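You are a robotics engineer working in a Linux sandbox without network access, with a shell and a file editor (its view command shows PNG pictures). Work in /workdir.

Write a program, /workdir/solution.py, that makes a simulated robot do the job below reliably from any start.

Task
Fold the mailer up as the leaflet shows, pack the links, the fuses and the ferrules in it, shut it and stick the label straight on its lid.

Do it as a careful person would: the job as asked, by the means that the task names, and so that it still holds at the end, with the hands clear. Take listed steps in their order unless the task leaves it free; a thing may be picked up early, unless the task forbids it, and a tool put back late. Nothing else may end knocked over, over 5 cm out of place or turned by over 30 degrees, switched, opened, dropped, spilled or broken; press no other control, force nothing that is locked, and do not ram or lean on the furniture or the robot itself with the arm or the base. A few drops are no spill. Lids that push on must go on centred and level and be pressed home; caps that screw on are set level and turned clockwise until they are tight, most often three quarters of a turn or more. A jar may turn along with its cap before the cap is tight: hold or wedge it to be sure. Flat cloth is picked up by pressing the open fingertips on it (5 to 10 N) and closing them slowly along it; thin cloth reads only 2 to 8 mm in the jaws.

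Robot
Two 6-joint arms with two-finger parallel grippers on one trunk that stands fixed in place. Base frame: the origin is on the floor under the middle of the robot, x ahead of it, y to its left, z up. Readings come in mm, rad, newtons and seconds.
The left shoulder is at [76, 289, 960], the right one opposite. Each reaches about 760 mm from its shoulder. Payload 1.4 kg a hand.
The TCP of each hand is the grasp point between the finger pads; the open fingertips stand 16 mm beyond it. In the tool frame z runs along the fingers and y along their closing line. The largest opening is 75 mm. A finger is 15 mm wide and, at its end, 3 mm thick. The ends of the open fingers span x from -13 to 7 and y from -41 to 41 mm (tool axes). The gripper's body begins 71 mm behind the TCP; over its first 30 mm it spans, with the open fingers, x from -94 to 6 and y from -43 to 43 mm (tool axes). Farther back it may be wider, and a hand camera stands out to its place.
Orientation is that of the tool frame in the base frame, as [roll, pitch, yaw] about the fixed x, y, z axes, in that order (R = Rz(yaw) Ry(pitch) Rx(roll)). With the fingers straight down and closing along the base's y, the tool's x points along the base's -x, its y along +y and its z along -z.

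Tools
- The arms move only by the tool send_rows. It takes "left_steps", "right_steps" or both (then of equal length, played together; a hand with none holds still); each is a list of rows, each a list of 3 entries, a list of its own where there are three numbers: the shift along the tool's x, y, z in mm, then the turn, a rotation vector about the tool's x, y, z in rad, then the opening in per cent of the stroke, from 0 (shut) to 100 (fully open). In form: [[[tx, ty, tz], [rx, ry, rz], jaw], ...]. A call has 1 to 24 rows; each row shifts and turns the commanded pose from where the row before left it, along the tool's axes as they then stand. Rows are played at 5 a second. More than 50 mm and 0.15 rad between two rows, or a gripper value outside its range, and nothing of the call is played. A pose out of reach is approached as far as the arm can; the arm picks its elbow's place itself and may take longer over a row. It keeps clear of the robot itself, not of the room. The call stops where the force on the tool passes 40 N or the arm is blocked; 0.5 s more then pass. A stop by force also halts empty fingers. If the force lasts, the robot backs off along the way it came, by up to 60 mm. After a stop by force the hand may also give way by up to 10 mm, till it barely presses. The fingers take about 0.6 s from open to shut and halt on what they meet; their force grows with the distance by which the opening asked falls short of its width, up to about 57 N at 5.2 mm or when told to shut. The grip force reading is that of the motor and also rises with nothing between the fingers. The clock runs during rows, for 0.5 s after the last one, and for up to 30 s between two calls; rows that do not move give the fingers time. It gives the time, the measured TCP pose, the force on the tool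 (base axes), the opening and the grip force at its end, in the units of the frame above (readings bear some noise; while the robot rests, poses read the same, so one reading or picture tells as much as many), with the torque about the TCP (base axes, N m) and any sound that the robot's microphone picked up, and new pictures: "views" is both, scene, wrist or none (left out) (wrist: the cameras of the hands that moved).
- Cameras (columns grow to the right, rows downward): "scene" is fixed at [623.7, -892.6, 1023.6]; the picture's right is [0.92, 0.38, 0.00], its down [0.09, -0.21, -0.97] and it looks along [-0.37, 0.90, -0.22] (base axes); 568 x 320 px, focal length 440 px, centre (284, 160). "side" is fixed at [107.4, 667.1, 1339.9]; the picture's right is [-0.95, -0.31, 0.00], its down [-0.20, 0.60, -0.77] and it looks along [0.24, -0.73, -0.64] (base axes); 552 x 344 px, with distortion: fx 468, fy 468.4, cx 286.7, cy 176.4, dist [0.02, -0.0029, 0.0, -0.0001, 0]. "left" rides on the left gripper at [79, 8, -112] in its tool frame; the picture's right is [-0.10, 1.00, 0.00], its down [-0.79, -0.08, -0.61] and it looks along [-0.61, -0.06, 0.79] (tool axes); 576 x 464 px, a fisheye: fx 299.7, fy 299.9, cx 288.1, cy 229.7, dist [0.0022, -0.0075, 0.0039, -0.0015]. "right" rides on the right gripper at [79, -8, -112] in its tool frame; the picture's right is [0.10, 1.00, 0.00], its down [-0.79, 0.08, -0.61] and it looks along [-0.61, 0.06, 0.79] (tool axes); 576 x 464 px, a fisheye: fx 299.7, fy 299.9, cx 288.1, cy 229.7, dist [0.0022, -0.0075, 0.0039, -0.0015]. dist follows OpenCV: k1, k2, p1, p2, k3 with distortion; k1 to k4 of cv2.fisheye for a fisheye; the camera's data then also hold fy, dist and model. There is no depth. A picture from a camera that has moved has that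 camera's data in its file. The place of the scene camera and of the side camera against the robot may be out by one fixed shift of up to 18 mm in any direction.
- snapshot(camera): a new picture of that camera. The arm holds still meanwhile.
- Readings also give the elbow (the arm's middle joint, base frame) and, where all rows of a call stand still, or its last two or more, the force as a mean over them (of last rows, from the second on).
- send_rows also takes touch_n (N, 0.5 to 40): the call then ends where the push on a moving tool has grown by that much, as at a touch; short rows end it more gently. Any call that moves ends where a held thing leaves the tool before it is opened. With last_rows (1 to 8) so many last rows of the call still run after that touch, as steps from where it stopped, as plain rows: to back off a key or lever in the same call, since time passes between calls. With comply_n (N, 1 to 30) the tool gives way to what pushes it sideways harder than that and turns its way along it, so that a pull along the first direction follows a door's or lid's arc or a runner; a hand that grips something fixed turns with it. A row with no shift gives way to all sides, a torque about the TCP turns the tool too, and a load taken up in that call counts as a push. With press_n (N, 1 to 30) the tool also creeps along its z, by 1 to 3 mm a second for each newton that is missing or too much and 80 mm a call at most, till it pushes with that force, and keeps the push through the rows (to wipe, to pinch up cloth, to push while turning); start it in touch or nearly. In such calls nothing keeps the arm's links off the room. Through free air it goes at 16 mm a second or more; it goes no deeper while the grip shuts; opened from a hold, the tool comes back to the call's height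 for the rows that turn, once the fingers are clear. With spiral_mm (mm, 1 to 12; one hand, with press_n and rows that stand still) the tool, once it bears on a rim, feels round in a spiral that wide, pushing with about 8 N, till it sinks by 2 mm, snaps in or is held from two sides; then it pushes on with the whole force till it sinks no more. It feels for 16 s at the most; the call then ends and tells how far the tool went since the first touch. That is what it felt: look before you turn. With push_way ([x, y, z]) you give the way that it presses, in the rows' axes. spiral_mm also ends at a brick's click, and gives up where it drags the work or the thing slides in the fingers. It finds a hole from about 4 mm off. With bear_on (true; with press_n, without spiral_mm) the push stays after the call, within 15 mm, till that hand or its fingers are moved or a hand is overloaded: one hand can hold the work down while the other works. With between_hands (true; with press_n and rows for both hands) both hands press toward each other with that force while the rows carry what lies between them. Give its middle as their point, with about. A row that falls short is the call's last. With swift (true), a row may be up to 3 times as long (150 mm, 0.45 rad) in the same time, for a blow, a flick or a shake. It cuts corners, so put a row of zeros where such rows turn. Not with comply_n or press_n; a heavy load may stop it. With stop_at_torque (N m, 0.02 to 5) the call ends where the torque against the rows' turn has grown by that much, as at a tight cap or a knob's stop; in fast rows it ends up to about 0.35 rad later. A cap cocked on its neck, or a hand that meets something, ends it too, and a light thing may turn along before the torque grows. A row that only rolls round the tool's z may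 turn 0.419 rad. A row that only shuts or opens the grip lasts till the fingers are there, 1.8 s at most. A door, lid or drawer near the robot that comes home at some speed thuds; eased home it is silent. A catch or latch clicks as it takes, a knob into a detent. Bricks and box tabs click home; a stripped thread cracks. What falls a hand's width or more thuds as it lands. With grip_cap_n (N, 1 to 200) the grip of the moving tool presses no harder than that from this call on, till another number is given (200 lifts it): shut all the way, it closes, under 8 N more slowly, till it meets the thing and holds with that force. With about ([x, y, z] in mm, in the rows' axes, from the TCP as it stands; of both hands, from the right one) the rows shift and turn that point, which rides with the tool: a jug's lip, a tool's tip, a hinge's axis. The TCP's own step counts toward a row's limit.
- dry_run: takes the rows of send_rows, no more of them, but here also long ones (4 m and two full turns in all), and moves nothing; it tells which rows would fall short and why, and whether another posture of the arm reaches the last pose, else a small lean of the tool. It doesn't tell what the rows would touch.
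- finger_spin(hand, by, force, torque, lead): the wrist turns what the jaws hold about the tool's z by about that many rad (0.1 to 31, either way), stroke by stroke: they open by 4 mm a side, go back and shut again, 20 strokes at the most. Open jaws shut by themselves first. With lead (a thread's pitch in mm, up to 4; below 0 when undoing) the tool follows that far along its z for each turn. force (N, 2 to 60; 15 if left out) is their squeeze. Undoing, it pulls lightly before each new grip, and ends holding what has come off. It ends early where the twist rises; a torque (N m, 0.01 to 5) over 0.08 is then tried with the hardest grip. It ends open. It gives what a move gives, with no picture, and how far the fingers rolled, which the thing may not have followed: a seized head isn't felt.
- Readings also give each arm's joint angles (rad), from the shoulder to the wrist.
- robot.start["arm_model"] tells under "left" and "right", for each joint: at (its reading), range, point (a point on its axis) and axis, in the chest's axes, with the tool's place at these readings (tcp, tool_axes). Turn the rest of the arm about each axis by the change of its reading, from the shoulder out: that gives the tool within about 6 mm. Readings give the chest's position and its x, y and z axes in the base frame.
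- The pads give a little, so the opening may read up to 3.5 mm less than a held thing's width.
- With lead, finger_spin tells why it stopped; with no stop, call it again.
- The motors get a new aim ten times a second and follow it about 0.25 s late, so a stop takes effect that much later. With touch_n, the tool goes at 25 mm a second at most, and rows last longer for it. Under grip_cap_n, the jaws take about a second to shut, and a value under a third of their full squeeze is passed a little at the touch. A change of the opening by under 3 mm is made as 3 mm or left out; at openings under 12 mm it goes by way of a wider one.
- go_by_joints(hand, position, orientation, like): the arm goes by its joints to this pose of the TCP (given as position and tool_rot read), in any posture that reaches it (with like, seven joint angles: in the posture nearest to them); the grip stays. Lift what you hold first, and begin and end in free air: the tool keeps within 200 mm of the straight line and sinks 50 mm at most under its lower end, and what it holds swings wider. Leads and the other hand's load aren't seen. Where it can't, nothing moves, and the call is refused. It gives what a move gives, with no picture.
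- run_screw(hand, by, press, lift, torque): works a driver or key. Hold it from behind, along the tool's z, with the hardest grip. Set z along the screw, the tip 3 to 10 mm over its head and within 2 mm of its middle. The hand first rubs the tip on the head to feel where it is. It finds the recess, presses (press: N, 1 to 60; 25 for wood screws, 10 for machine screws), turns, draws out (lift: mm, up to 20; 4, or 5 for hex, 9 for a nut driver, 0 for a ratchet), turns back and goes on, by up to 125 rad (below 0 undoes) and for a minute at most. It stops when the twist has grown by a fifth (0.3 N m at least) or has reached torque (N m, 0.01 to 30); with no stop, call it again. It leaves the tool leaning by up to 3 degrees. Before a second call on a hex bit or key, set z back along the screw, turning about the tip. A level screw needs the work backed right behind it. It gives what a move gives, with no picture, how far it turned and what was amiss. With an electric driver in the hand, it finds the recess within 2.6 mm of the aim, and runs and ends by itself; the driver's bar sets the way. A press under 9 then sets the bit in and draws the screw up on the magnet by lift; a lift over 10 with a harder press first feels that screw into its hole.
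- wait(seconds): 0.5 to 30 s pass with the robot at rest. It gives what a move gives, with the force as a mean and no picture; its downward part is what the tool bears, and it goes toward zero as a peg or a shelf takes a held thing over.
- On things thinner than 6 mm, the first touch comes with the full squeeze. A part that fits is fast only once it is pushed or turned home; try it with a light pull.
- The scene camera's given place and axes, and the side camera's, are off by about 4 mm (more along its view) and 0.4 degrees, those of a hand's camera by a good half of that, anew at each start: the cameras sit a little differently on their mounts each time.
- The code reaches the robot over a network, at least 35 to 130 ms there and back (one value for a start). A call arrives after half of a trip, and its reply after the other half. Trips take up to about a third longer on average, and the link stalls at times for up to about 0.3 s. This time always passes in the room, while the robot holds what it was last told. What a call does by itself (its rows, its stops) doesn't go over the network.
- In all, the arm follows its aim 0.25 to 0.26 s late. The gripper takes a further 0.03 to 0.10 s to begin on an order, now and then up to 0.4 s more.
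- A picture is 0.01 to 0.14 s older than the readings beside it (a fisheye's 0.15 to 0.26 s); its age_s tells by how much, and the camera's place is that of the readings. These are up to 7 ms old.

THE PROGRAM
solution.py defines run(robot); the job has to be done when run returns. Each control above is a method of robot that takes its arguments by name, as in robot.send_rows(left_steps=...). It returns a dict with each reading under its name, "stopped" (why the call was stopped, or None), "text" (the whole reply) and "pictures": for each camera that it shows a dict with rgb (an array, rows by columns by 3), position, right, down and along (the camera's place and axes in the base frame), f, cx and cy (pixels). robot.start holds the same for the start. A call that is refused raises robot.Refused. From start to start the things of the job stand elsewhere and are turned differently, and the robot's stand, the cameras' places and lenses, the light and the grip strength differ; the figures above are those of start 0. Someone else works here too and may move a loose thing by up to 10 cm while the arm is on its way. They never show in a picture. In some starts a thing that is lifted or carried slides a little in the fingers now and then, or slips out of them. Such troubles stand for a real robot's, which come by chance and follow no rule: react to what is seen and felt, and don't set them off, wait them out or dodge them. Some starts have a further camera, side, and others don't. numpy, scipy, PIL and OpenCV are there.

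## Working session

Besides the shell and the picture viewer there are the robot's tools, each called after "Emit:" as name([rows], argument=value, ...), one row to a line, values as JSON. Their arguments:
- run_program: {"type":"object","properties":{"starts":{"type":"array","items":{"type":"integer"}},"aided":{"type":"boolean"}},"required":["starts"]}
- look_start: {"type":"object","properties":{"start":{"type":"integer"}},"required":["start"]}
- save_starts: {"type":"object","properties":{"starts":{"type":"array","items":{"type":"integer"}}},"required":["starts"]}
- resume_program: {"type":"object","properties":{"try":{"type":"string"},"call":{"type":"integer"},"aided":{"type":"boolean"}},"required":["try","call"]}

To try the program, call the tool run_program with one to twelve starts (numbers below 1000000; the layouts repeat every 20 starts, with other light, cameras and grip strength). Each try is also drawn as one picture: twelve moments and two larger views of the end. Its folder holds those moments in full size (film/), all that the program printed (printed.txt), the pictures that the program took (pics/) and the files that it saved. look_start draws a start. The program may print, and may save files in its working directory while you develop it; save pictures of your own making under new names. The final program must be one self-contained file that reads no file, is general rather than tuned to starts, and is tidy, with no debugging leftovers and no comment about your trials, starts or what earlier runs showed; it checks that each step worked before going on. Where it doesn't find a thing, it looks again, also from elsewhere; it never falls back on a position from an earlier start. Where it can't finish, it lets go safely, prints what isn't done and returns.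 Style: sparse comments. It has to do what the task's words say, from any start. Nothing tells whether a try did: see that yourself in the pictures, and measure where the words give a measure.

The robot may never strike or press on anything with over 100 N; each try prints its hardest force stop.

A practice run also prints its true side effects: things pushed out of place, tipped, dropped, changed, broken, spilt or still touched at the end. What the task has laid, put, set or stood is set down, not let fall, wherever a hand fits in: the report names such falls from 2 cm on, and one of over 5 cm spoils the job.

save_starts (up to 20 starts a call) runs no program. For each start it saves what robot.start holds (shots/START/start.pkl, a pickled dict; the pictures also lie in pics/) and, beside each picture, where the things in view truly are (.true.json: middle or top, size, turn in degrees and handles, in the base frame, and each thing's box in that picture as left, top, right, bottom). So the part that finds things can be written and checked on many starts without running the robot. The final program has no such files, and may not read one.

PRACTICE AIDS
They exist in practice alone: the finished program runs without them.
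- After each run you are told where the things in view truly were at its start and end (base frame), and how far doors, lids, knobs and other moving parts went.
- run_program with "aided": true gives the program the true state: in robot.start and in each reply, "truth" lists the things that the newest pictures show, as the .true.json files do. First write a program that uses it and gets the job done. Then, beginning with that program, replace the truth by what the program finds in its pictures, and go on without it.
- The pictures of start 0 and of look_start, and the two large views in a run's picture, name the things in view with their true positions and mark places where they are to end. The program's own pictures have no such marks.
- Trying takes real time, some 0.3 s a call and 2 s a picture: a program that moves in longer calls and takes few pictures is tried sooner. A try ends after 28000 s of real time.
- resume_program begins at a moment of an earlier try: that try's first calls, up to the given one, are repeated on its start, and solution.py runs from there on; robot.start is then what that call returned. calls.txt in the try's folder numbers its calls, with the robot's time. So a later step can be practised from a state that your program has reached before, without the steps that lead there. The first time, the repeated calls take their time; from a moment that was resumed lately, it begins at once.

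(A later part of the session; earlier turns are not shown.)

```bash
cd /workdir && cat x_rig.py x_card.py build.py
```

```text
import pickle, time
from collections import namedtuple
np.set_printoptions(precision=1,suppress=True,linewidth=170)
CAL={(5, 'left'): [-0.0316, 0.0394, -0.0487, 0.0764, -0.0246, 0.0254], (5, 'right'): [-0.0056, -0.0014, 0.015, -0.0087, 0.0009, 0.0071], (16, 'left'): [0.0022, 0.0198, -0.0296, 0.0491, 0.0488, -0.0018], (16, 'right'): [-0.0058, -0.0256, 0.0434, -0.0517, -0.0282, -0.0335],(0,'left'):[0]*6,(0,'right'):[0]*6}
FRICTION=np.array([3,12,7,5,7,5.5])*1e-3
KP=np.array([80,80,80,10,10,10.])
LOG=open('log.txt','w')
def log(*a): print(*a,file=LOG,flush=True)
def rd(r,h): return pose(r[h+'_position'],Rotation.from_euler('xyz',r[h+'_tool_rot']).as_matrix())
D=math.radians
sind=lambda a:math.sin(D(a))
cosd=lambda a:math.cos(D(a))
tand=lambda a:math.tan(D(a))
L,R=HANDS
OTHER={L:R,R:L}
END=pose((0,0,TIP))
Way=namedtuple('Way','T jaw force step')
class Rig:
    def __init__(s,robot,start,state=None):
        s.robot=robot; s.off={h:np.array(CAL[start,h]) for h in HANDS}; s.r=robot.start
        s.cmd={h:rd(s.r,h) for h in HANDS}; s.ff={h:np.zeros(6) for h in HANDS}
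        s.aim={h:Way(s.tip(h),75.,np.zeros(3),20) for h in HANDS}; s.n=0; s.states={}; s.things={}; s.err=np.eye(4); s.M=None
        if state: s.__dict__.update(pickle.loads(state)); s.aim={h:Way(*s.aim[h]) for h in HANDS}
        s.note()
        if s.M is None: s.look()
    def note(s):
        for t in s.r.get('truth',[]): s.things[t['name']]=t
        s.states[s.n]=s.state()
        if not hasattr(type(s.robot),'shot'): pickle.dump(s.states,open('states.pkl','wb'))
    def state(s): return pickle.dumps({**{k:getattr(s,k) for k in ('cmd','ff','n','things','M')},'aim':{h:tuple(s.aim[h]) for h in HANDS}})
    def look(s): m=s.things['mailer']; s.M=flat(*m['centre'][:2],721.4,D(m['yaw']+90))@s.err
    def angle(s,n):
        for cam in ('scene','side','left','right',0):
            if any(t['name']=='mailer '+n for t in s.r.get('truth',[])): break
            if not cam: log('STALE',n); break
            s.r={**s.r,**s.robot.snapshot(camera=cam)}; s.n+=1; s.note()
        return s.things['mailer '+n]['now']
    def q(s,h): return inverse(h,rd(s.r,h))[0]
    def tip(s,h): return forward(h,s.q(h)+s.off[h])@END
    def way(s,h,p,back=0,out=0,cam=180,jaw=0,pad=0,force=(0,0,0),step=25):
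        """Tips at p (u, outward, up); the hand leans back (to -u) and outward. pad=1/-1: p is the pad nearer to / farther from the outside-front."""
        m=np.array([1,SIDE[h],1]); Rm=axes(-m*(-tand(back),tand(out),1),m*(cosd(cam),sind(cam),0))
        y=Rm[:,1]*np.sign(Rm[:,1]@(m*(-1,1,0)))
        return Way(s.M@pose(m*p-pad*jaw/2*y,Rm),jaw,s.M[:3,:3]@(m*force),step)
    def expand(s,h,ways):
        out=[]; A=s.aim[h]
        for B in ways:
            d=gap(A.T,B.T); n=int(max(np.linalg.norm(d[:3])/(B.step or 10),np.linalg.norm(d[3:])/.105,abs(B.jaw-A.jaw)/20,np.linalg.norm(B.force-A.force)/3))+1
            out+=[Way(blend(A.T,B.T,t),A.jaw+(B.jaw-A.jaw)*t,A.force+(B.force-A.force)*t,B.step) for t in np.arange(1,n+1)/n]; A=B
        return out
    def go(s,paths,tag='',**kw):
        paths={h:s.expand(h,P) for h,P in paths.items()}; n=max(len(p) for p in paths.values()); txt=''; i=0
        paths={h:P+[P[-1]]*(n-len(P)) for h,P in paths.items()}
        while i<n:
            rows={}
            for h,P in paths.items():
                rows[h]=[]; last=inverse(h,s.aim[h].T@inv(END))[0]
                for w in P[i:i+24]:
                    q,m=inverse(h,w.T@inv(END))
                    if m<0: log('LIMIT',h,tag,q.round(2).tolist(),round(m,2))
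                    s.ff[h]=np.clip(s.ff[h]+4*(q-last),-FRICTION,FRICTION); last=q
                    _,PP,AA=chain(h,q); dq=np.cross(AA,apply(w.T,getattr(s,'at',{}).get(h,(0,0,0)))-PP)@w.force/1000/KP
                    dq=dq+np.cross(AA,w.T[:3,3]-PP)@getattr(s,'extra',{}).get(h,np.zeros(3))/1000/KP
                    E=inv(s.cmd[h])@forward(h,q-s.off[h]+s.ff[h]+dq); x=np.r_[E[:3,3],rotvec(E[:3,:3])]
                    x/=max(1,np.linalg.norm(x[:3])/49,np.linalg.norm(x[3:])/.148)
                    rows[h].append([list(x[:3]),list(x[3:]),w.jaw/.75]); s.cmd[h]=s.cmd[h]@twist(x)
            s.r=s.robot.send_rows(**{h+'_steps':rows[h] for h in paths},**{k:v for k,v in kw.items() if k!='views' or i+24>=n}); s.n+=1
            txt+=' '.join(l for l in s.r['text'].split('\n') if not l.startswith(('left_','right_','left joints','right joints','clock','chest','stopped')))
            why=s.r['stopped'] or ''; i+=int(why.split('row ')[1].split()[0]) if 'held thing' in why else 24
            for h,P in paths.items():
                s.aim[h]=P[min(i,n)-1]
                if why: s.cmd[h]=rd(s.r,h)
            if 'held thing' in why: txt+=' LEFT'; s.r['stopped']=None
            elif why or 'out of reach' in s.r['text']:
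                s.note(); s.report(paths,tag,txt); raise SystemExit('short')
            s.note()
        s.report(paths,tag,txt)
        if tag and hasattr(type(s.robot),'shot'): s.robot.shot(tag)
    def report(s,hands,tag,extra=''):
        if getattr(s,'quiet',0) and not extra.strip(): return
        Mi=inv(s.M); txt=f'{s.n} {tag}'; m=s.things['mailer']
        for h in hands: txt+=f" {h[0]} e{np.int_((Mi[:3,:3]@gap(s.aim[h].T,s.tip(h))[:3]).round())} F{np.int_(np.round(s.r[h+'_force']))}"
        log(txt,s.r['stopped'] or '',np.int_(apply(Mi,m['centre'])[:2].round()),round(m['yaw']+90),m['tilt'] or '',' '.join(t['name'][7:].replace('left ','L').replace('right ','R').replace(' wall','').replace(' ','_')+f"={t['now']:.0f}" for t in sorted(s.r.get('truth',[]),key=lambda t:t['name']) if 'now' in t and abs(t['now'])>2),extra)
    def wait(s,t): s.r={**s.r,**s.robot.wait(seconds=t)}; s.n+=1; s.note()
    def snap(s,cam):
        s.r={**s.r,**s.robot.snapshot(camera=cam)}; s.n+=1; s.note(); s.report([],'snap '+cam)
    def local(s,h): return apply(inv(s.M),s.tip(h)[:3,3])*(1,SIDE[h],1)
def mir(P): return [(u,-v) for u,v in P]
def rect(u0,u1,v0,v1): return [(u0,v0),(u1,v0),(u1,v1),(u0,v1)]
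EAR=[(54.5,79.9),(57,127),(104,127),(119,103),(120.5,79.9)]
WING=[(125.5,72),(127,85),(131,95),(142,111),(155,124),(167,134),(194,134),(216,72)]
TUCK=[(222.4,68),(268,66.5),(281,61),(287,47)]
PAN={'base':(None,None,None,0,rect(-51.5,51.5,-83.1,83.1)),
 'front wall':('base',(-51.5,0),(0,1),160,rect(-122.4,-51.5,-79.9,79.9)),
 'back wall':('base',(51.5,0),(0,-1),160,rect(51.5,122.4,-79.9,79.9)),
 'lid':('back wall',(122.4,0),(0,-1),144,rect(122.4,222.4,-72,72)),
 'tuck flap':('lid',(222.4,0),(0,-1),136,TUCK+mir(TUCK)[::-1])}
for n,s in (('left',1),('right',-1)):
    m=lambda P,a=1:[(a*u,s*v) for u,v in P]
    PAN.update({n+' front ear':('front wall',(0,s*79.9),(s,0),66,m(EAR,-1)),n+' back ear':('back wall',(0,s*79.9),(s,0),66,m(EAR)),
     n+' lid wing':('lid',(0,s*72),(s,0),90,m(WING)),n+' outer wall':('base',(0,s*83.1),(s,0),105,m(rect(-52.8,52.8,83.1,154.2))),
     n+' wall top':(n+' outer wall',(0,s*154.2),(s,0),97,m(rect(-48.5,48.5,154.2,161.1))),
     n+' inner wall':(n+' wall top',(0,s*161.1),(s,0),97,m([(-48.3,161.1),(48.3,161.1),(45.5,230),(-45.5,230)]))})

def hinge_frame(name,ang):
    par,at,ax,_,_=PAN[name]
    return np.eye(4) if par is None else hinge_frame(par,ang)@screw(np.array([*at,0.]),np.array([*ax,0.]),D(ang.get(name,0)))
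_d=np.arange(0,88,2.); _t=np.interp(_d,(0,16,30,50,68,87),(2,4.5,7,15,23,23.5)); _x=np.interp(_d,(0,16,30,50,68,76),(-3.5,-13,-22,-38,-62,-94))
SKIN=np.array([(x,y*t,-d,y) for d,t,x0 in zip(_d,_t,_x) for x in np.linspace(x0,6,5) for y in (1,-1)])
def touch(g,W,name,ang,gap=0,grow=0,side=-1):
    "W shifted along the panel's normal till the fingers are gap from its outer (side=-1) or inner face"
    F=g.M@hinge_frame(name,ang); P=apply(inv(F)@W.T,SKIN[:,:3]+SKIN[:,3:]*(0,W.jaw/2,0)); O=np.float32(PAN[name][4])
    on=np.array([cv2.pointPolygonTest(O,(p[0],p[1]),True) for p in P])>-grow
    return W._replace(T=pose(F[:3,2]*side*(1.4+gap-(P[on,2]*side).min()))@W.T) if on.any() else W
import sys, pickle, numpy as np
# build.py start "code" [run call]
src=open('src/a_math.py').read()+open('x_rig.py').read()+open('x_card.py').read()+open('steps.py').read()
st=None
if len(sys.argv)>3:
    st=pickle.load(open(f'runs/{sys.argv[3]}/states.pkl','rb'))[int(sys.argv[4])]; d=pickle.loads(st)
    if 'jaw' in d:
        E=np.eye(4);E[2,3]=16; d['aim']={h:(d['aim'][h]@E,d['jaw'][h],d['force'][h],0) for h in d['aim']}; del d['jaw'],d['force']; st=pickle.dumps(d)
open('solution.py','w').write(src+f'\nSTATE={st!r}\ndef run(robot):\n    g=Rig(robot,{sys.argv[1]},STATE)\n    '+sys.argv[2].replace('\n','\n    ')+'\n')
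```

```bash
cd /workdir && cat steps.py
```

```text
def hold(g,h,u,v,back=0,out=40,cam=90,jaw=0,press=20,top=110,also={}):
    w=lambda z,**k: g.way(h,(u,v,z),back,out,cam,jaw,**k)
    g.go({h:[w(top),w(12),w(1,step=4),w(2,force=(0,0,-press))],**also},'held')
def release(g,h,up=110):
    A=g.aim[h]; g.go({h:[A._replace(force=A.force*0,step=5),A._replace(T=pose((0,0,up))@A.T,force=A.force*0,step=20)]})
def flap(g,h,hinge,way,**base):
    e=np.array([*way,0.]); o=np.array([*hinge,0.])
    def at(a,r,n=0,push=0,load=0,s=0,**k):
        rad=e*cosd(a)+UP*sind(a); tan=UP*cosd(a)-e*sind(a)
        return g.way(h,o+rad*r+tan*n+s*np.array([abs(e[1]),abs(e[0]),0]),force=tan*push-rad*load,**{**base,**k})
    return at
def turned(g,W,point,axis,a,**k):
    return W._replace(T=g.M@screw(np.array(point,float),np.array(axis,float),D(a))@inv(g.M)@W.T,**k)
def side_hold(g,h,press=28,top=60,**k): hold(g,h,-8,145,0,40,90,60,press,top,**k)
def drag(g,x,y,yaw,u=20,v=180,out=15,press=7):
    goal=flat(x,y,721.4,D(yaw)); w=lambda h,z,**k: g.way(h,(u,v,z),0,out,180,**k)
    g.go({h:[w(h,90)] for h in HANDS}); g.go({h:[w(h,12),w(h,1,step=4),w(h,1.4,force=(0,0,-press))] for h in HANDS},'down')
    for i in range(3):
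        d=gap(g.M,goal)
        if np.linalg.norm(d[:2])<6 and abs(d[5])<D(2): break
        P={}
        for h in HANDS:
            W=g.aim[h]; T=goal@inv(g.M)@W.T; m=T[:3,3]-W.T[:3,3]; F=W.force+m/max(np.linalg.norm(m),8)*press*.5
            P[h]=(W,T,F,np.linalg.norm(m))
        n=max(p[3] for p in P.values())/9
        g.go({h:[W._replace(force=F),W._replace(T=T,force=F,step=m/n),W._replace(T=T)] for h,(W,T,F,m) in P.items()},'drag',views='wrist')
        g.look()
    g.go({h:[g.aim[h]._replace(force=np.zeros(3)),w(h,60)] for h in HANDS})
def edge_lift(g,h,hinge,way,length,a0,angles,lean,F,P=6,deep=15,more=lambda a:{},**k):
    "the finger's face takes the raised edge and carries it round; lean(a) in degrees, away from the hinge"
    o=OTHER[h]; at=flap(g,h,hinge,way,**k); key='out' if way[1] else 'back'; d=min(length*sind(a0),deep); half=2+.156*d
    def on(a,push=F,load=None,away=0,**kk):
        l=lean(a); w=a+l; psi=w-9
        r,n=(length-d*sind(w)+half*cosd(w),-1.4-d*cosd(w)-half*sind(w)) if psi<90 else (length-d,-4)
        return at(a,r+away,n,push,P*np.clip(1-psi/60,0,1) if load is None else load,**{key:l},**more(a),**kk)
    W=on(a0,0,0,10); low=d<deep
    g.go({h:[W._replace(T=pose((0,0,30+d))@W.T),W._replace(T=pose((0,0,5))@W.T,step=10),W._replace(step=2.5)]})
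    g.go({h:[on(a0,-2*low,0,10),on(a0,-2*low,2,1,step=2.5),on(a0,-2*low)]+[on(a,step=7) for a in [a0+1]+angles]},'up',views='wrist')
    return on
def side_way(g,h,o,t,i,r=42,lean=30,back=25,jaw=0,push=0,u=0,n=1.4,**k):
    "the inner fingertip on the inner wall, r from its crease, at these three crease angles"
    e=lambda a:np.array([0,cosd(a),sind(a)]); a=o+t+i
    p=np.array([u,83.1,0])+71.1*e(o)+6.9*e(o+t)+r*e(a)-n*e(a+90)
    return g.way(h,p,back,lean,180,jaw,-1,force=e(a+90)*push,**k)
def base_hold(g,h,press=24,top=60): hold(g,h,5,62,9,43,90,38,press,top)
def side_on(g,h,o,t,i,d,lean,back,push=1,**k):
    "the finger's face behind the inner wall's far edge, its tip d past the edge"
    e=lambda a:np.array([0,cosd(a),sind(a)]); a=o+t+i; f=99-lean
    E=np.array([0,83.1,0])+71.1*e(o)+6.9*e(o+t)+69*e(a)-1.4*e(a+90); m=max(a,f)
    return g.way(h,E-d*e(m)-2*e(m+90),back,lean,180,force=e(m+90)*push,**k)
def side_up(g,h):
    g.go({h:[g.way(h,(0,239,90),0,2)]})
    pin(g,h,(0,159),(0,1),71,to=68,P=11,follow=.35,back=0,out=2)
def side_up2(g,h,i0=15):
    d=min(69*sind(i0),20); W=side_on(g,h,0,0,i0,d,25,0,0); sh=lambda v,z,st: W._replace(T=pose(g.M[:3,:3]@(0,SIDE[h]*v,z))@W.T,step=st)
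    g.go({h:[sh(25,30,20),sh(12,5,10),sh(10,1,3),sh(1,1,3)]})
    g.go({h:[side_on(g,h,*k,step=8) for k in ((2,8,i0+10,d,30,5),(12,10,i0+15,22,32,15),(30,10,i0+12,25,35,25),(55,8,i0+8,27,35,30),(80,8,i0+8,27,32,30),(92,10,i0+10,27,30,30))]},'stood',views='wrist')
def side_w(g,h,a,r,lean,jaw,push=2.5,**k): return side_way(g,h,90,40,a-130,r,lean,30,jaw,push,step=7,**k)
def side_v(g,h,z,jaw,back=30,**k): return g.way(h,(0,79.7,z),back,0,180,jaw,**{'step':6,**k})
def side_down(g,h):
    g.go({h:[side_w(g,h,205,45,10,62),side_w(g,h,232,45,6,46)]},'down',views='wrist')
    g.go({h:[side_v(g,h,28,30),side_v(g,h,26,16)]},'near',views='wrist')
    g.go({h:[side_v(g,h,26,0)]*5},'squeezed',views='wrist',grip_cap_n=30)
def side_off(g,h): g.go({h:[side_v(g,h,26,30),side_v(g,h,26,45),side_v(g,h,110,45,step=15)]},'off',views='wrist')
def need(g,name,lo,hi=999):
    a=g.angle(name)
    if not lo<=a<=hi: log('FAILED',name,a); raise SystemExit('failed')
def ear_way(g,h,w,a,e,r,s,lean,az,cam,f=0,n=5,step=9,lift=0):
    "the tip behind an ear; the hand leans toward az (0 outward, 90 to the front)"
    e_=np.array([w*cosd(a),0,sind(a)]); m=np.array([-w*sind(a),0,cosd(a)]); V=np.array([0,1.,0])
    rad=V*cosd(e)+m*sind(e); tan=m*cosd(e)-V*sind(e); t=tand(lean)
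    return g.way(h,np.array([51.5*w,79.9,lift])+e_*s+rad*r-tan*n,math.degrees(math.atan(t*sind(az))),math.degrees(math.atan(t*cosd(az))),cam,force=tan*f,step=step)
def shifted(g,h,W,u,v,z,step=20): return W._replace(T=pose(g.M[:3,:3]@(u,SIDE[h]*v,z))@W.T,step=step,force=W.force*0)
EARS={1:((0,28,50,75,100,125,155),(46,48,51,51,46,40,38),(2,22,35,47,58,76,88),(180,185,188,188,182,180,180)),-1:((0,30,60,90,125,155),(45,45,45,42,34,26),(26,12,3,0,-5,-18),(90,90,90,90,90,82))}
def ear_at(g,h,w,a,e,r=31,f=0,**k):
    K=EARS[w]; W=ear_way(g,h,w,np.interp(e,(40,90,150),(90,min(a,88),78)),e,r,np.interp(e,(40,90,155),(5,14,11)),*[np.interp(e,K[0],x) for x in K[1:]],f,**k)
    return W._replace(force=W.force-UP*f*np.interp(e,(40,80),(.9,0)))
def ear2(g,h,w,secs=8,top=150):
    wall='front wall' if w<0 else 'back wall'; name=f'{h} {wall[:-5]} ear'; a=g.angle(wall); e0=g.angle(name); at=lambda *p,**k: ear_at(g,h,w,a,*p,**k)
    W=at(e0,38,n=20)
    g.go({h:[shifted(g,h,W,0,50,65,25),shifted(g,h,W,0,32,16),shifted(g,h,W,0,0,4,8)]})
    g.go({h:[at(e,r,2.3) for e,r in ((-12,38),(0,38),(20,38),(40,36),(60,33),(80,31),(100,30),(120,30),(138,30),(top,30)) if e>e0-5]},'ear2',views='wrist')
    g.wait(secs)
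    g.go({h:[at(e) for e in (130,100,75)]+[shifted(g,h,at(75),0,30,10),shifted(g,h,at(75),0,60,70)]},'off',views='wrist')
def side_palm(g,h,forces=(12,22,32)):
    w=lambda z,jaw,F=0,**k: g.way(h,(20,79.7,z),38,0,180,jaw,force=(.2*F,0,-F),**{'step':5,**k})
    g.go({h:[side_v(g,h,26,15),w(22,15),w(11,13)]},'low',views='wrist'); g.at={h:(6,0,-87)}
    g.go({h:[w(11,0)]*5},'light',views='wrist',grip_cap_n=8)
    for F in forces: g.go({h:[w(9,0,F)]*3},f'palm{F}',views='wrist'); log(g.local(h),g.r[h+'_gripper_width'])
    g.go({h:[w(9,0,F)]*5},'both',views='wrist',grip_cap_n=40)
    g.go({h:[w(11,0),w(11,20),w(26,20)]},'eased',views='wrist'); g.at={}
def nudge(g,h,w,top=95):
    wall='front wall' if w<0 else 'back wall'; a0=g.angle(wall)
    def at(a,f=0,gap=0,grow=0):
        s,v=(112,112) if w>0 else (48,55); t=np.array([-w*sind(a),0,cosd(a)])
        W=g.way(h,(w*(51.5+s*cosd(a)),v,s*sind(a)),*((0,58,180) if w>0 else (20,30,90)),force=t*f,step=10)
        return touch(g,W,h+' lid wing' if w>0 else wall,{wall:a},gap,grow)
    W=at(a0,0,10,8); A=lambda W: [shifted(g,h,W,0,50,20)] if w>0 else [shifted(g,h,W,0,20,60)]
    g.go({h:A(W)+[W,at(a0),at(85,.5+(w<0)*.5),at(top,.7+(w<0)*.9)]},'nudged',views='wrist')
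    W=at(76,0,10,8); g.go({h:[at(85),W]+A(W)},'off',views='wrist')
def side_palm(g,h,forces=(10,20)):
    w=lambda z,jaw,F=0,**k: g.way(h,(20,79.7,z),38,0,180,jaw,force=(.2*F,0,-F),**{'step':5,**k})
    g.go({h:[side_v(g,h,30,15),w(28,15),w(23,13)]},'low',views='wrist'); g.at={h:(6,0,-80)}
    g.go({h:[w(23,0)]*5},'light',views='wrist',grip_cap_n=8)
    for F in forces: g.go({h:[w(16,0,F)]*3},f'palm{F}',views='wrist'); log(g.local(h),g.r[h+'_gripper_width'])
    g.go({h:[w(16,0,F)]*5},'both',views='wrist',grip_cap_n=40)
    g.go({h:[w(19,0),w(19,20),w(28,20)]},'eased',views='wrist'); g.at={}
def side_all(g,h):
    side_up(g,h); g.look(); i0=g.angle(h+' inner wall')+g.angle(h+' wall top'); assert i0>8; side_up2(g,h,i0); g.look(); need(g,h+' outer wall',60)
    g.go({h:[side_w(g,h,150,42,26,75),side_w(g,h,181,45,16,75)]},'over',views='wrist'); side_down(g,h); side_palm(g,h); side_off(g,h)
def lid_at(g,h):
    at=flap(g,h,(51.5,0),(1,0),step=15)
    return lambda a,r,out,f=0,v=48,**k: at(a,r,-4,f,s=v,out=out,back=np.interp(a,(35,80,115,140),(30,0,0,-16)),**k)
def pin(g,h,hinge,way,length,to=60,P=9,follow=.5,fast=7,**k):
    o=OTHER[h]; H=g.aim[o]; at=flap(g,h,hinge,way,**k); key='out' if way[1] else 'back'; r=length+2
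    g.go({h:[at(0,r+12,30),at(0,r+12,5,step=10),at(0,r+12,-1.4,step=2.5),at(0,r+12,-1.4,-5.5)]})
    g.go({h:[at(0,r+1,-1.4,-5,3,step=2.5)]+[at(0,r,-1.4,-5,P*f) for f in (.6,.8,1)],o:[H]*4+[H._replace(force=H.force+g.M[:3,:2]@(np.array(way)*(1,SIDE[h]))*3)]},'pinned')
    arc=lambda a,p,**kk: at(a,r,-1.4,1.5,p,**{key:k.get(key,0)+follow*max(a-8,0)},**kk)
    g.go({h:[at(0,r,-1.4,0,P),arc(10,P,step=fast*.7)]+[arc(a,p,step=fast) for a,p in zip(np.linspace(10,to,4)[1:],(P,P*.8,P*.6))]},'creased',views='wrist')
    g.go({h:[arc(to,0),at(to,length+25,10,step=10,**{key:k.get(key,0)+follow*(to-8)})],o:[H]},'let',views='wrist')
def handle(g,h=L):
    o=OTHER[h]; k=dict(back=4,out=2)
    g.go({h:[g.way(h,(84,141,90),**k)],o:[g.way(o,(88,30,110),10,40,150)]})
    hold(g,o,88,30,10,40,150)
    pin(g,h,(84,79.9),(0,1),47,to=50,**k); need(g,h+' back ear',15)
def pinch(g,h=L):
    o=OTHER[h]; release(g,o,60); hold(g,o,-73,60,-5,36,102,0,press=18,top=60)
    at=flap(g,h,(92,79.9),(0,1),out=45,back=-24,step=8,jaw=40,pad=1)
    g.go({h:[at(0,62,45),at(0,60,4),at(0,44,3,step=5)]},'under')
    g.go({h:[at(a,r,-1.4,1.5) for a,r in ((14,41),(30,37),(45,32),(45,26))]+[at(45,26,-1.4,jaw=3)]+[at(45,26,0,jaw=0)]*3},'pinch',views='wrist',grip_cap_n=35)
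def tilt(g,h=L,top=57):
    o=OTHER[h]; W=g.aim[h]._replace(T=g.tip(h))
    lift=lambda a,f=0: turned(g,W,(-51.5,0,0),(0,-1,0),a,step=12,force=g.M[:3,:3]@np.array([-sind(a),0,cosd(a)])*f)
    g.go({h:[lift(a,1.5) for a in (15,30,45,top)]},'tilt',views='wrist'); g.wait(6)
    g.go({h:[lift(42,.5),lift(28)]}); A=g.aim[o]; g.go({o:[A._replace(force=A.force*0),shifted(g,o,A,-10,25,50)]})
    g.go({h:[lift(14),lift(0)],o:[g.way(o,(-60,140,80),0,45,95),g.way(o,(-3,158,60),0,45,90,70)]},'down',views='wrist'); need(g,'front wall',15)
    hold(g,o,-3,158,0,45,90,70,30,top=60)
def back_wall(g,h=L):
    W=g.aim[h]
    lift=lambda a,W=W,f=.5: turned(g,W,(51.5,0,0),(0,-1,0),a,step=12,force=g.M[:3,:3]@np.array([-sind(a),0,cosd(a)])*f)
    g.go({h:[lift(a) for a in (15,30,45,65)]},'65',views='wrist'); g.wait(5)
    g.go({h:[lift(42),lift(27,f=0),lift(27,f=0)._replace(jaw=30),lift(27,W._replace(T=W.T@pose((0,0,-45)),jaw=30),0)]},'rest',views='wrist'); need(g,'back wall',15)
def back_over(g,h=L,F=14):
    arc=lid_at(g,h); a0=g.angle('back wall')
    g.go({h:[g.way(h,(130,175,150),20,55,180),arc(a0+12,190,58,v=115),arc(a0-14,188,62,v=108),arc(a0-14,188,64)]},'behind')
    g.go({h:[arc(a,r,out,f) for a,r,out,f in ((a0,187,64,.5),(45,183,64,1),(65,174,64,1),(80,155,60,1),(100,130,50,1.5),(120,108,45,1.8))]},'120',views='wrist')
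    g.look(); g.go({h:[arc(a,r,45,f,step=8) for a,r,f in ((130,80,2.5),(140,57,3.6))]},'140',views='wrist'); g.look(); need(g,'back wall',125)
    g.go({h:[arc(a,57,45,step=8)._replace(force=g.M[:3,:3]@(-.2*f,0,-f)) for a,f in ((146,F*.6),(154,F))]},'over',views='wrist')
    g.wait(8); g.snap(h)
    g.go({h:[arc(a,r,out) for a,r,out in ((136,62,45),(118,100,50),(98,135,60),(74,140,60))]+[arc(66,140,60,v=160)]},'off',views='both')
def front_over(g,h=L,F=14):
    o=OTHER[h]; a0=g.angle('front wall')
    if g.aim[o].force[2]>-5: hold(g,o,-8,148,0,42,90,66,30,top=60)
    g.go({h:[g.way(h,(-30,200,130),0,20,130),g.way(h,(-110,150,110),2,0,90),g.way(h,(-118,-30,75),2,0,90)]})
    edge_lift(g,h,(-51.5,-35),(-1,0),71,a0,[a for a in (20,35,50,70,90) if a>a0+8],lambda a:np.interp(a,(20,55),(2,14)),2.5,P=4,cam=90,more=lambda a:dict(out=np.interp(a,(15,50),(0,22))))
    at=flap(g,h,(-51.5,-25),(-1,0),cam=90,step=10,back=8,out=25)
    g.look(); g.go({h:[at(a,57,-4,f) for a,f in ((100,2.7),(118,2.8),(140,3.4))]},'140',views='wrist'); g.look(); need(g,'front wall',125)
    g.go({h:[at(a,57,-4)._replace(force=g.M[:3,:3]@(.2*f,0,-f)) for a,f in ((146,F*.6),(154,F))]},'over',views='wrist')
    g.wait(8); g.snap(h)
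    g.go({h:[at(a,57,-4) for a in (140,120,100,80,70)]+[shifted(g,h,at(68,57,-4),0,0,70)]},'off',views='wrist')
def walls(g):
    handle(g); g.look(); pinch(g); tilt(g); back_wall(g); g.look(); back_over(g); g.look()
    if g.M[0,3]<360: release(g,R,60); drag(g,370,g.M[1,3],0); g.look()
    front_over(g); g.look()

def side_open(g,h):
    g.go({h:[side_w(g,h,155,42,28,j,2) for j in (0,10,20,30,40,50,60,70,75)]},'open',views='wrist')
    g.go({h:[side_w(g,h,181,45,16,75)]},'over',views='wrist'); need(g,h+' outer wall',70)

def side_open(g,h):
    w=lambda a,lean,jaw,f=2.5: side_way(g,h,92,12,a-104,42,lean,30,jaw,f,step=8)
    g.go({h:[w(146,8,0)]+[w(148,8,j) for j in (15,30,45,60,75)]},'open',views='wrist')
    g.go({h:[w(165,13,75),w(183,15,75)]},'over',views='wrist'); need(g,h+' outer wall',70)

def side_two(g,h,a,r,z,v=82,f=2.3,press=1.5,back=30):
    "inner fingertip on the inner wall, outer fingertip at (v, z) on the outer wall"
    e=lambda a:np.array([0,cosd(a),sind(a)]); p=np.array([0,81,78.])+r*e(a)-1.4*e(a+90); d=np.array([0,v,z])-p
    lean=math.degrees(math.atan(-d[2]/d[1]))
    return g.way(h,p,back,lean,180,min(75,np.linalg.norm(d)),-1,force=e(a+90)*f+(0,-press,0),step=7)
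def side_roll(g,h):
    w=lambda a,lean,jaw,f=2.5: side_way(g,h,92,12,a-104,42,lean,30,jaw,f,step=8)
    g.go({h:[w(146,8,0)]+[w(148,8,j) for j in (15,30,45,60,75)]},'open',views='wrist')
    g.go({h:[w(160,28,75),side_two(g,h,170,42,62)]},'over',views='wrist'); need(g,h+' outer wall',80)
    g.go({h:[side_two(g,h,185,43,60),side_two(g,h,205,45,53)]},'205',views='wrist')
    g.go({h:[side_two(g,h,232,46,39),side_two(g,h,250,48,31,press=1)]},'250',views='wrist')
    g.go({h:[side_v(g,h,28,13)]},'near',views='wrist')

def side_two(g,h,a,r,z,v=82,f=2.3,press=1.5,back=38,u=17):
    e=lambda a:np.array([0,cosd(a),sind(a)]); p=np.array([u,81,78.])+r*e(a)-1.4*e(a+90); d=np.array([u,v,z])-p
    return g.way(h,p,back,math.degrees(math.atan(-d[2]/d[1])),180,min(75,np.linalg.norm(d)),-1,force=e(a+90)*f+(0,-press,0),step=7)
def side_roll(g,h):
    w=lambda a,lean,jaw,f=2.5: side_way(g,h,92,12,a-104,42,lean,36,jaw,f,step=8,u=17)
    g.go({h:[w(146,8,0)]+[w(148,8,j) for j in (15,30,45,60,75)]},'open',views='wrist')
    g.go({h:[w(160,28,75),side_two(g,h,170,42,62)]},'over',views='wrist'); need(g,h+' outer wall',80)
    g.go({h:[side_two(g,h,*k) for k in ((185,43,60),(205,45,53),(232,46,41))]+[side_two(g,h,250,46,34,press=2)]},'250',views='wrist')
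def side_palm(g,h,forces=(10,20,28),cap=8):
    w=lambda z,jaw,F=0,**k: g.way(h,(17,79.7,z),38,0,180,jaw,force=(.2*F,0,-F),**{'step':5,**k})
    g.go({h:[w(24,16)]},'low',views='wrist'); g.at={h:(6,0,-80)}
    g.go({h:[w(23,0)]*5},'light',views='wrist',grip_cap_n=cap); log(g.local(h),g.r[h+'_gripper_width'])
    for F in forces: g.go({h:[w(17,0,F)]*3},f'palm{F}',views='wrist'); log(g.local(h),g.r[h+'_gripper_width'])
    g.go({h:[w(17,0,F)]*5},'both',views='wrist',grip_cap_n=40)
    g.go({h:[w(19,0),w(19,20),w(28,20)]},'eased',views='wrist'); g.at={}
```

```bash
cd /workdir && cat tab.py lg.sh && for r in 063 065 066; do echo == $r; ls runs | grep $r; tail -12 runs/$r*/log.txt | cut -c1-200; done; tail -12 solution.py | cut -c1-250
```

```text
import pickle,math,glob,sys
s=lambda a:math.sin(math.radians(a)); c=lambda a:math.cos(math.radians(a)); h=sys.argv[1]
S=pickle.load(open(sorted(glob.glob('runs/*/states.pkl'))[-1],'rb'))
for n in sorted(S)[-12:]:
    T=pickle.loads(S[n])['things']; o,t,i=[T[f'mailer {h} {k}']['now'] for k in ('outer wall','wall top','inner wall')]
    a=o+t+i; v=83.1+71.1*c(o)+6.9*c(o+t); z=71.1*s(o)+6.9*s(o+t); print(n,o,t,i,'tab %.2f %.2f'%(v+72*c(a),z+72*s(a)),end='; ')
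cat $(ls -d runs/* | tail -1)/log.txt | tr -s ' ' | sed 's/\[ /[/g' | cut -c1-${1:-220}
== 063
063_start16
126 press l e[-4  2 -5] F[ 2 -1 20]  [0 0] 1  back=89 front=89 Lfront_ear=90 Linner=106 Louter=90 Lwall_top=70 Rback_ear=-24 Rfront_ear=-14 
[10.  81.2 10.1] 18.4 0.0
127 shut l e[-4  1 -5] F[ 3  0 19]  [0 0] 2  back=88 front=89 Lfront_ear=90 Linner=110 Louter=90 Lwall_top=70 Rback_ear=-24 Rfront_ear=-14 
[10.  80.9 10.3] 8.9 22.2
128 loose l e[-4 -1 -4] F[ 2 -1 19]  [0 0] 2  back=88 front=89 Lfront_ear=90 Linner=109 Louter=90 Lwall_top=70 Rback_ear=-24 Rfront_ear=-14 
[10.1 79.  10.6] 14.8 0.1
129 shut l e[-4  1 -4] F[ 2 -1 18]  [0 0] 2  back=88 front=89 Lfront_ear=90 Linner=111 Louter=90 Lwall_top=69 Rback_ear=-24 Rfront_ear=-14 
[ 9.9 81.2 10.7] 8.6 51.8
130 loose l e[-3 -1 -4] F[ 1 -1 20]  [0 0] 2  back=88 front=89 Lfront_ear=90 Linner=103 Louter=90 Lwall_top=72 Rback_ear=-24 Rfront_ear=-14 
[11.  78.5 11.1] 15.0 2.6
131 eased l e[ 0 -2  0] F[ 0  0 -3]  [0 1] 2  back=88 Lfront_ear=90 Linner=110 Louter=89 Lwall_top=58 Rback_ear=-24 Rfront_ear=-14 
132 off l e[-1  0 -1] F[ 1 -1 -2]  [-1  1] 2  back=88 Lfront_ear=89 Linner=73 Louter=52 Lwall_top=41 Rback_ear=-24 Rfront_ear=-14 
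== 065
065_start16
124 palm11,4 l e[-3 -8 -2] F[-2  1 12]  [-1  1] 0  back=88 front=89 Lfront_ear=90 Linner=104 Louter=90 Lwall_top=70 Rback_ear=-24 Rfront_ear=-14 
[11.5 81.5 13.2] 23.0 3.0
125 palm11,8 l e[ -3 -11  -3] F[-1  1 13]  [-1  1] 0  back=88 front=89 Lfront_ear=90 Linner=104 Louter=90 Lwall_top=70 Rback_ear=-24 Rfront_ear=-14 
[11.4 82.  13.1] 23.2 4.3
126 palm18,8 l e[ -3 -11  -4] F[ 0  1 17]  [-1  1] 0  back=88 front=89 Lfront_ear=90 Linner=104 Louter=90 Lwall_top=70 Rback_ear=-24 Rfront_ear=-14 
[10.6 81.9 12.1] 23.4 4.4
127 palm24,8 l e[ -5 -11  -6] F[ 1  0 22]  [-1  1] 0  back=88 front=89 Lfront_ear=90 Linner=104 Louter=90 Lwall_top=70 Rback_ear=-24 Rfront_ear=-14 
[ 8.6 82.4 10.7] 23.4 4.8
128 palm24,11 l e[ -5 -13  -7] F[-3  2 22]  [-1  1] 0  back=88 front=89 Lfront_ear=92 Linner=104 Louter=90 Lwall_top=70 Rback_ear=-24 Rfront_ear=-14 
[ 9.2 83.  10.8] 23.9 7.9
129 eased l e[-2 -3 -1] F[-1 -1 -2]  [-1  1] 0  back=88 front=89 Lfront_ear=90 Linner=114 Louter=90 Lwall_top=58 Rback_ear=-24 Rfront_ear=-14 
130 off l e[-3 -2 -2] F[ 0  0 -2]  [-2  1] 1  back=88 Lfront_ear=89 Linner=73 Louter=52 Lwall_top=40 Rback_ear=-24 Rfront_ear=-14 
== 066
066_start16
122 clamp l e[ 2  0 -1] F[ 1 -1 -1]  [-1  1] 0  back=89 front=89 Lfront_ear=90 Linner=121 Louter=90 Lwall_top=58 Rback_ear=-24 Rfront_ear=-14 
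[15.9 79.8 18.9] 8.6 31.3
123 land l e[ 2 -9 -1] F[-4  5 15]  [1 0] 0  back=89 front=89 Lfront_ear=90 Linner=119 Louter=90 Lwall_top=61 Rback_ear=-24 Rfront_ear=-14 
[15.7 79.8 14.7] 9.9 23.1
124 palm14,9 l e[ 2 -9 -2] F[ 0  0 13]  [1 0] 0  back=89 front=89 Lfront_ear=91 Linner=109 Louter=90 Lwall_top=69 Rback_ear=-24 Rfront_ear=-14 
[16. 80. 14.] 15.6 3.5
125 palm20,9 l e[ 2 -7 -3] F[-1 -2 17]  [1 0] 0  back=89 front=89 Lfront_ear=91 Linner=109 Louter=90 Lwall_top=69 Rback_ear=-24 Rfront_ear=-14 
[15.5 81.6 12.3] 15.6 4.1
126 palm25,9 l e[-2 -7 -5] F[ 0  0 22]  [1 0] 0  back=89 front=89 Lfront_ear=91 Linner=109 Louter=90 Lwall_top=69 Rback_ear=-24 Rfront_ear=-14 
[12.1 81.7 10.6] 15.6 4.0
128 eased l e[-6  2 -4] F[ 1  0 -2]  [-8 13] 0 1 back=88 front=89 Lfront_ear=89 Linner=107 Louter=89 Lwall_top=53 Rback_ear=-24 Rfront_ear=-14  LEFT
129 off l e[-6  1 -4] F[ 0  0 -1]  [-17  14] 0  back=84 Lfront_ear=89 Linner=72 Lwall_top=39 Rback_ear=-24 Rfront_ear=-14 
def run(robot):
    g=Rig(robot,16,STATE)
    g.look(); h=L; g.at={h:(6,0,-92)}
    def w(z,F,roll=0,jaw=0):
        W=g.way(h,(14,79.7,z),38,0,180,jaw,force=(0,0,-F),step=5)
        return turned(g,W,(0,SIDE[h]*79,74),(SIDE[h],0,0),roll)
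    def show(): log(g.local(h),g.r[h+'_gripper_width'],g.r[h+'_grasp_force'])
    g.go({h:[w(20,0)]*5},'clamp',views='wrist',grip_cap_n=20); show()
    g.go({h:[w(15,14),w(15,14,9)]},'land',views='wrist'); show()
    for F,r in ((14,9),(20,9),(25,9)):
        g.go({h:[w(15,F,r,15)]*4},f'palm{F},{r}',views='wrist'); show()
    g.go({h:[w(15,20,0,15),w(19,0,0,15),w(19,0,0,30),w(28,0,0,30)]},'eased',views='wrist'); g.at={}; side_off(g,h)
```

```bash
cd /workdir && python3 build.py 16 "g.look(); h=L
def show(): log(g.local(h),g.r[h+'_gripper_width'],g.r[h+'_grasp_force'])
w=lambda v,z,out,jaw,F=0,back=44: g.way(h,(24,v,z),back,out,180,jaw,force=(.1*F,-.15*F,-F),step=6)
g.go({h:[w(69,28,0,30),w(72,26,-12,48)]},'wide',views='wrist'); show(); g.at={h:(6,0,-82)}
for F in (8,14,20):
    g.go({h:[w(72,16,-12,48,F)]*3},f'palm{F}',views='wrist'); show()
g.wait(6)
g.go({h:[w(72,19,-12,48,0),w(72,26,-12,48,0)]},'eased',views='wrist'); show(); g.at={}
g.go({h:[w(70,26,0,30),w(77,26,0,15),w(79.7,26,0,13)]},'near',views='wrist'); show()
g.go({h:[w(79.7,26,0,0)]*5},'shut',views='wrist',grip_cap_n=30); show()
g.go({h:[w(79.7,26,0,15)]*3},'loose',views='wrist'); show(); g.at={h:(6,0,-82)}
g.go({h:[w(79.7,18,0,15,15)]*3},'palm',views='wrist'); show()
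g.go({h:[w(79.7,20,0,15,0),w(79.7,28,0,15,0)]},'eased',views='wrist'); g.at={}; side_off(g,h)" 059_start16 121
```

```text
(no output)
```

Emit:
resume_program(try="059_start16", call=121, aided=true)

```text
start 16: the program ran to its end; ended at 301 s after 12 calls; force stops 0; side effects: mb box is still touched; picture: runs/067_start16/film.png
truly, at the start (base frame, mm): mailer middle [324.0, 10.0, 721.0], turned -87.0 degrees; links middle [565.0, -179.0, 737.0], turned -4.0 degrees; mailer inside top [328.0, 10.0, 723.0], turned -87.0 degrees; fuses middle [560.0, -257.0, 737.0], turned -4.0 degrees; ferrules middle [554.0, -334.0, 737.0], turned -4.0 degrees; label middle [441.0, 424.0, 795.0], turned -91.0 degrees; mailer left outer wall middle [318.0, 129.0, 721.0], turned to -0.0 degrees (shut 90.0, open 0.0); mailer left wall top middle [316.0, 168.0, 721.0], turned to -0.0 degrees (shut 90.0, open 0.0); mailer left back ear middle [404.0, 117.0, 721.0], turned to 0.0 degrees (shut 90.0, open 0.0); mailer left front ear middle [233.0, 109.0, 721.0], turned to -0.0 degrees (shut 90.0, open 0.0); mailer left inner wall middle [314.0, 206.0, 721.0], turned to -0.0 degrees (shut 90.0, open 0.0); mailer back wall middle [411.0, 15.0, 721.0], turned to -0.0 degrees (shut 90.0, open 0.0); mailer front wall middle [237.0, 6.0, 721.0], turned to 0.0 degrees (shut 90.0, open 0.0); mailer left lid wing middle [491.0, 117.0, 721.0], turned to 0.0 degrees (shut 90.0, open 0.0); mailer lid middle [496.0, 19.0, 721.0], turned to -0.0 degrees (shut 90.0, open 0.0); mailer right outer wall middle [330.0, -109.0, 721.0], turned to -0.0 degrees (shut 90.0, open 0.0)
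truly, at the end (base frame, mm): mailer middle [369.0, 15.0, 721.0], turned -89.0 degrees; links middle [565.0, -179.0, 737.0], turned -4.0 degrees; mailer inside top [373.0, 15.0, 723.0], turned -89.0 degrees; fuses middle [560.0, -257.0, 737.0], turned -4.0 degrees; ferrules middle [554.0, -334.0, 737.0], turned -4.0 degrees; label middle [441.0, 424.0, 795.0], turned -91.0 degrees; mailer right outer wall middle [371.0, -104.0, 722.0], turned to 0.4 degrees (shut 90.0, open 0.0); mailer left inner wall middle [367.0, 109.0, 795.0], turned to 72.6 degrees (shut 90.0, open 0.0); mailer left lid wing middle [424.0, 114.0, 842.0], turned to -0.4 degrees (shut 90.0, open 0.0); mailer right back ear middle [433.0, -85.0, 755.0], turned to -23.5 degrees (shut 90.0, open 0.0); mailer right front ear middle [313.0, -89.0, 755.0], turned to -14.5 degrees (shut 90.0, open 0.0); mailer left wall top middle [366.0, 142.0, 781.0], turned to 37.5 degrees (shut 90.0, open 0.0); mailer right wall top middle [372.0, -143.0, 722.0], turned to 0.9 degrees (shut 90.0, open 0.0); mailer left front ear middle [337.0, 94.0, 756.0], turned to 89.4 degrees (shut 90.0, open 0.0); mailer left back ear middle [397.0, 95.0, 757.0], turned to 89.2 degrees (shut 90.0, open 0.0); mailer back wall middle [422.0, 16.0, 757.0], turned to 87.4 degrees (shut 90.0, open 0.0)
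truly, parts that move: mailer left outer wall turns from 90 (shut) to 0 (open) degrees: -0 at the start, -0 to 90.4 on the way, 51.5 at the end; mailer left wall top turns from 90 (shut) to 0 (open) degrees: -0 at the start, -0 to 70.1 on the way, 37.5 at the end; mailer left back ear turns from 90 (shut) to 0 (open) degrees: 0 at the start, 0 to 89.2 on the way, 89.2 at the end; mailer left front ear turns from 90 (shut) to 0 (open) degrees: -0 at the start, -0 to 90.1 on the way, 89.4 at the end; mailer left inner wall turns from 90 (shut) to 0 (open) degrees: -0 at the start, -0 to 122.7 on the way, 72.6 at the end; mailer back wall turns from 90 (shut) to 0 (open) degrees: -0 at the start, -0 to 88.6 on the way, 87.4 at the end; mailer front wall turns from 90 (shut) to 0 (open) degrees: 0 at the start, 0 to 88.7 on the way, 88.7 at the end; mailer left lid wing turns from 90 (shut) to 0 (open) degrees: 0 at the start, -0.4 to 1.4 on the way, -0.4 at the end
```

```bash
cd /workdir && ./lg.sh 200; python3 tab.py left
```

```text
122 wide l e[-1 -3 -2] F[-2 2 3] [0 0] 0 back=89 front=89 Lfront_ear=90 Linner=113 Louter=89 Lwall_top=41 Rback_ear=-24 Rfront_ear=-14 
[23.1 68.7 24.1] 47.7 0.5
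123 palm8 l e[-1 -2 2] F[-2 1 13] [0 0] 0 back=89 front=89 Lfront_ear=90 Linner=109 Louter=88 Lwall_top=46 Rback_ear=-24 Rfront_ear=-14 
[22.6 70. 18.1] 47.9 1.5
124 palm14 l e[-2 -3 1] F[-1 -1 16] [0 0] 0 back=89 front=89 Lfront_ear=90 Linner=106 Louter=88 Lwall_top=49 Rback_ear=-24 Rfront_ear=-14 
[22.3 69. 17.3] 48.1 2.3
125 palm20 l e[-1 -2 0] F[-3 -1 20] [-1 0] -1 back=89 front=89 Lfront_ear=90 Linner=102 Louter=88 Lwall_top=54 Rback_ear=-24 Rfront_ear=-14 
[22.7 69.7 16. ] 48.1 2.7
127 eased l e[0 -1 -3] F[0 -1 -3] [-1 0] 0 1 back=88 front=89 Lfront_ear=90 Linner=110 Louter=89 Lwall_top=45 Rback_ear=-24 Rfront_ear=-14 
[24.1 71.2 23.5] 47.7 0.8
128 near l e[0 -5 -1] F[2 -1 -3] [-2 1] 0 back=88 front=89 Lfront_ear=90 Linner=120 Louter=90 Lwall_top=42 Rback_ear=-24 Rfront_ear=-14 
[23.9 74.5 24.8] 26.4 0.2
129 shut l e[1 1 -1] F[2 -2 1] [-1 1] 0 back=89 Lfront_ear=90 Linner=122 Louter=90 Lwall_top=58 Rback_ear=-24 Rfront_ear=-14 
[24.5 80.8 24.6] 8.6 30.4
130 loose l e[0 1 -1] F[1 -2 -2] [-1 1] 0 back=89 Lfront_ear=90 Linner=121 Louter=90 Lwall_top=54 Rback_ear=-24 Rfront_ear=-14 
[24.3 80.2 24.7] 15.6 0.7
131 palm l e[-2 -2 0] F[-4 3 22] [-1 1] 0 back=89 front=89 Lfront_ear=90 Linner=104 Louter=90 Lwall_top=70 Rback_ear=-24 Rfront_ear=-14 
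[21.9 77.9 18.1] 15.8 1.7
132 eased l e[-1 -1 -3] F[0 -1 -2] [-2 1] 0 back=89 Lfront_ear=90 Linner=114 Louter=90 Lwall_top=60 Rback_ear=-24 Rfront_ear=-14 
133 off l e[-1 0 -2] F[0 0 -2] [-3 2] 1 back=87 Lfront_ear=89 Linner=73 Louter=52 Lwall_top=38 Rback_ear=-24 Rfront_ear=-14 
122 88.7 41.0 113.2 tab 47.51 12.30; 123 88.5 45.8 108.7 tab 47.45 11.86; 124 88.5 49.2 105.8 tab 47.73 11.28; 125 88.4 53.7 101.8 tab 47.96 10.65; 126 88.4 55.3 100.4 tab 48.07 10.39; 127 88.6 44.7 110.1 tab 47.87 11.72; 128 89.7 42.2 120.5 tab 57.09 7.61; 129 90.4 58.0 121.5 tab 76.60 2.71; 130 90.3 54.5 120.9 tab 71.69 3.28; 131 90.4 70.1 104.5 tab 69.82 1.68; 132 89.9 60.5 113.7 tab 69.82 2.89; 133 51.5 37.5 72.6 tab 59.16 85.27; 
```

```bash
cd /workdir; python3 build.py 16 "g.look(); h=L
def w(z,F,roll=0,jaw=14):
    W=g.way(h,(14,79.7,z),38,0,180,jaw,force=(0,0,-F),step=5)
    return turned(g,W,(0,SIDE[h]*79,45),(SIDE[h],0,0),roll)
def show(): log(g.local(h),g.r[h+'_gripper_width'],g.r[h+'_grasp_force'])
for r in (5,8,11):
    g.go({h:[w(21,0,r)]*2},f'roll{r}',views='wrist'); show()
g.at={h:(6,0,-88)}
for F in (8,14,20,26):
    g.go({h:[w(15,F,11)]*3},f'palm{F}',views='wrist'); show()
g.go({h:[w(19,0,11),w(21,0,0),w(28,0,0,20)]},'eased',views='wrist'); g.at={}; side_off(g,h)" 059_start16 121
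```

```text
(no output)
```

Emit:
resume_program(try="059_start16", call=121, aided=true)

```text
start 16: the program ran to its end; ended at 289 s after 10 calls; force stops 0; side effects: none; picture: runs/068_start16/film.png
truly, at the start (base frame, mm): mailer middle [324.0, 10.0, 721.0], turned -87.0 degrees; links middle [565.0, -179.0, 737.0], turned -4.0 degrees; mailer inside top [328.0, 10.0, 723.0], turned -87.0 degrees; fuses middle [560.0, -257.0, 737.0], turned -4.0 degrees; ferrules middle [554.0, -334.0, 737.0], turned -4.0 degrees; label middle [441.0, 424.0, 795.0], turned -91.0 degrees; mailer left outer wall middle [318.0, 129.0, 721.0], turned to -0.0 degrees (shut 90.0, open 0.0); mailer left wall top middle [316.0, 168.0, 721.0], turned to -0.0 degrees (shut 90.0, open 0.0); mailer left back ear middle [404.0, 117.0, 721.0], turned to 0.0 degrees (shut 90.0, open 0.0); mailer left front ear middle [233.0, 109.0, 721.0], turned to -0.0 degrees (shut 90.0, open 0.0); mailer left inner wall middle [314.0, 206.0, 721.0], turned to -0.0 degrees (shut 90.0, open 0.0); mailer back wall middle [411.0, 15.0, 721.0], turned to -0.0 degrees (shut 90.0, open 0.0); mailer front wall middle [237.0, 6.0, 721.0], turned to 0.0 degrees (shut 90.0, open 0.0); mailer left lid wing middle [491.0, 117.0, 721.0], turned to 0.0 degrees (shut 90.0, open 0.0); mailer lid middle [496.0, 19.0, 721.0], turned to -0.0 degrees (shut 90.0, open 0.0); mailer right outer wall middle [330.0, -109.0, 721.0], turned to -0.0 degrees (shut 90.0, open 0.0)
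truly, at the end (base frame, mm): mailer middle [361.0, 26.0, 722.0], turned -91.0 degrees; links middle [565.0, -179.0, 737.0], turned -4.0 degrees; mailer inside top [365.0, 26.0, 723.0], turned -91.0 degrees; fuses middle [560.0, -257.0, 737.0], turned -4.0 degrees; ferrules middle [554.0, -334.0, 737.0], turned -4.0 degrees; label middle [441.0, 424.0, 795.0], turned -91.0 degrees; mailer right outer wall middle [358.0, -93.0, 722.0], turned to -0.0 degrees (shut 90.0, open 0.0); mailer right back ear middle [422.0, -76.0, 755.0], turned to -23.5 degrees (shut 90.0, open 0.0); mailer left inner wall middle [362.0, 122.0, 796.0], turned to 72.5 degrees (shut 90.0, open 0.0); mailer left lid wing middle [423.0, 123.0, 841.0], turned to -0.2 degrees (shut 90.0, open 0.0); mailer right wall top middle [358.0, -132.0, 722.0], turned to 0.8 degrees (shut 90.0, open 0.0); mailer right front ear middle [301.0, -75.0, 755.0], turned to -14.5 degrees (shut 90.0, open 0.0); mailer left wall top middle [363.0, 154.0, 781.0], turned to 35.1 degrees (shut 90.0, open 0.0); mailer lid middle [421.0, 25.0, 842.0], turned to 0.2 degrees (shut 90.0, open 0.0); mailer left back ear middle [394.0, 106.0, 757.0], turned to 89.0 degrees (shut 90.0, open 0.0); mailer left front ear middle [333.0, 107.0, 756.0], turned to 89.9 degrees (shut 90.0, open 0.0)
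truly, parts that move: mailer left outer wall turns from 90 (shut) to 0 (open) degrees: -0 at the start, -0 to 90.4 on the way, 89.8 at the end; mailer left wall top turns from 90 (shut) to 0 (open) degrees: -0 at the start, -0 to 62.6 on the way, 35.1 at the end; mailer left back ear turns from 90 (shut) to 0 (open) degrees: 0 at the start, 0 to 89 on the way, 89 at the end; mailer left front ear turns from 90 (shut) to 0 (open) degrees: -0 at the start, -0 to 90 on the way, 89.9 at the end; mailer left inner wall turns from 90 (shut) to 0 (open) degrees: -0 at the start, -0 to 122.7 on the way, 72.5 at the end; mailer back wall turns from 90 (shut) to 0 (open) degrees: -0 at the start, -0 to 88.6 on the way, 85.5 at the end; mailer front wall turns from 90 (shut) to 0 (open) degrees: 0 at the start, 0 to 88.7 on the way, 88.7 at the end; mailer left lid wing turns from 90 (shut) to 0 (open) degrees: 0 at the start, -0.2 to 0 on the way, -0.2 at the end
```

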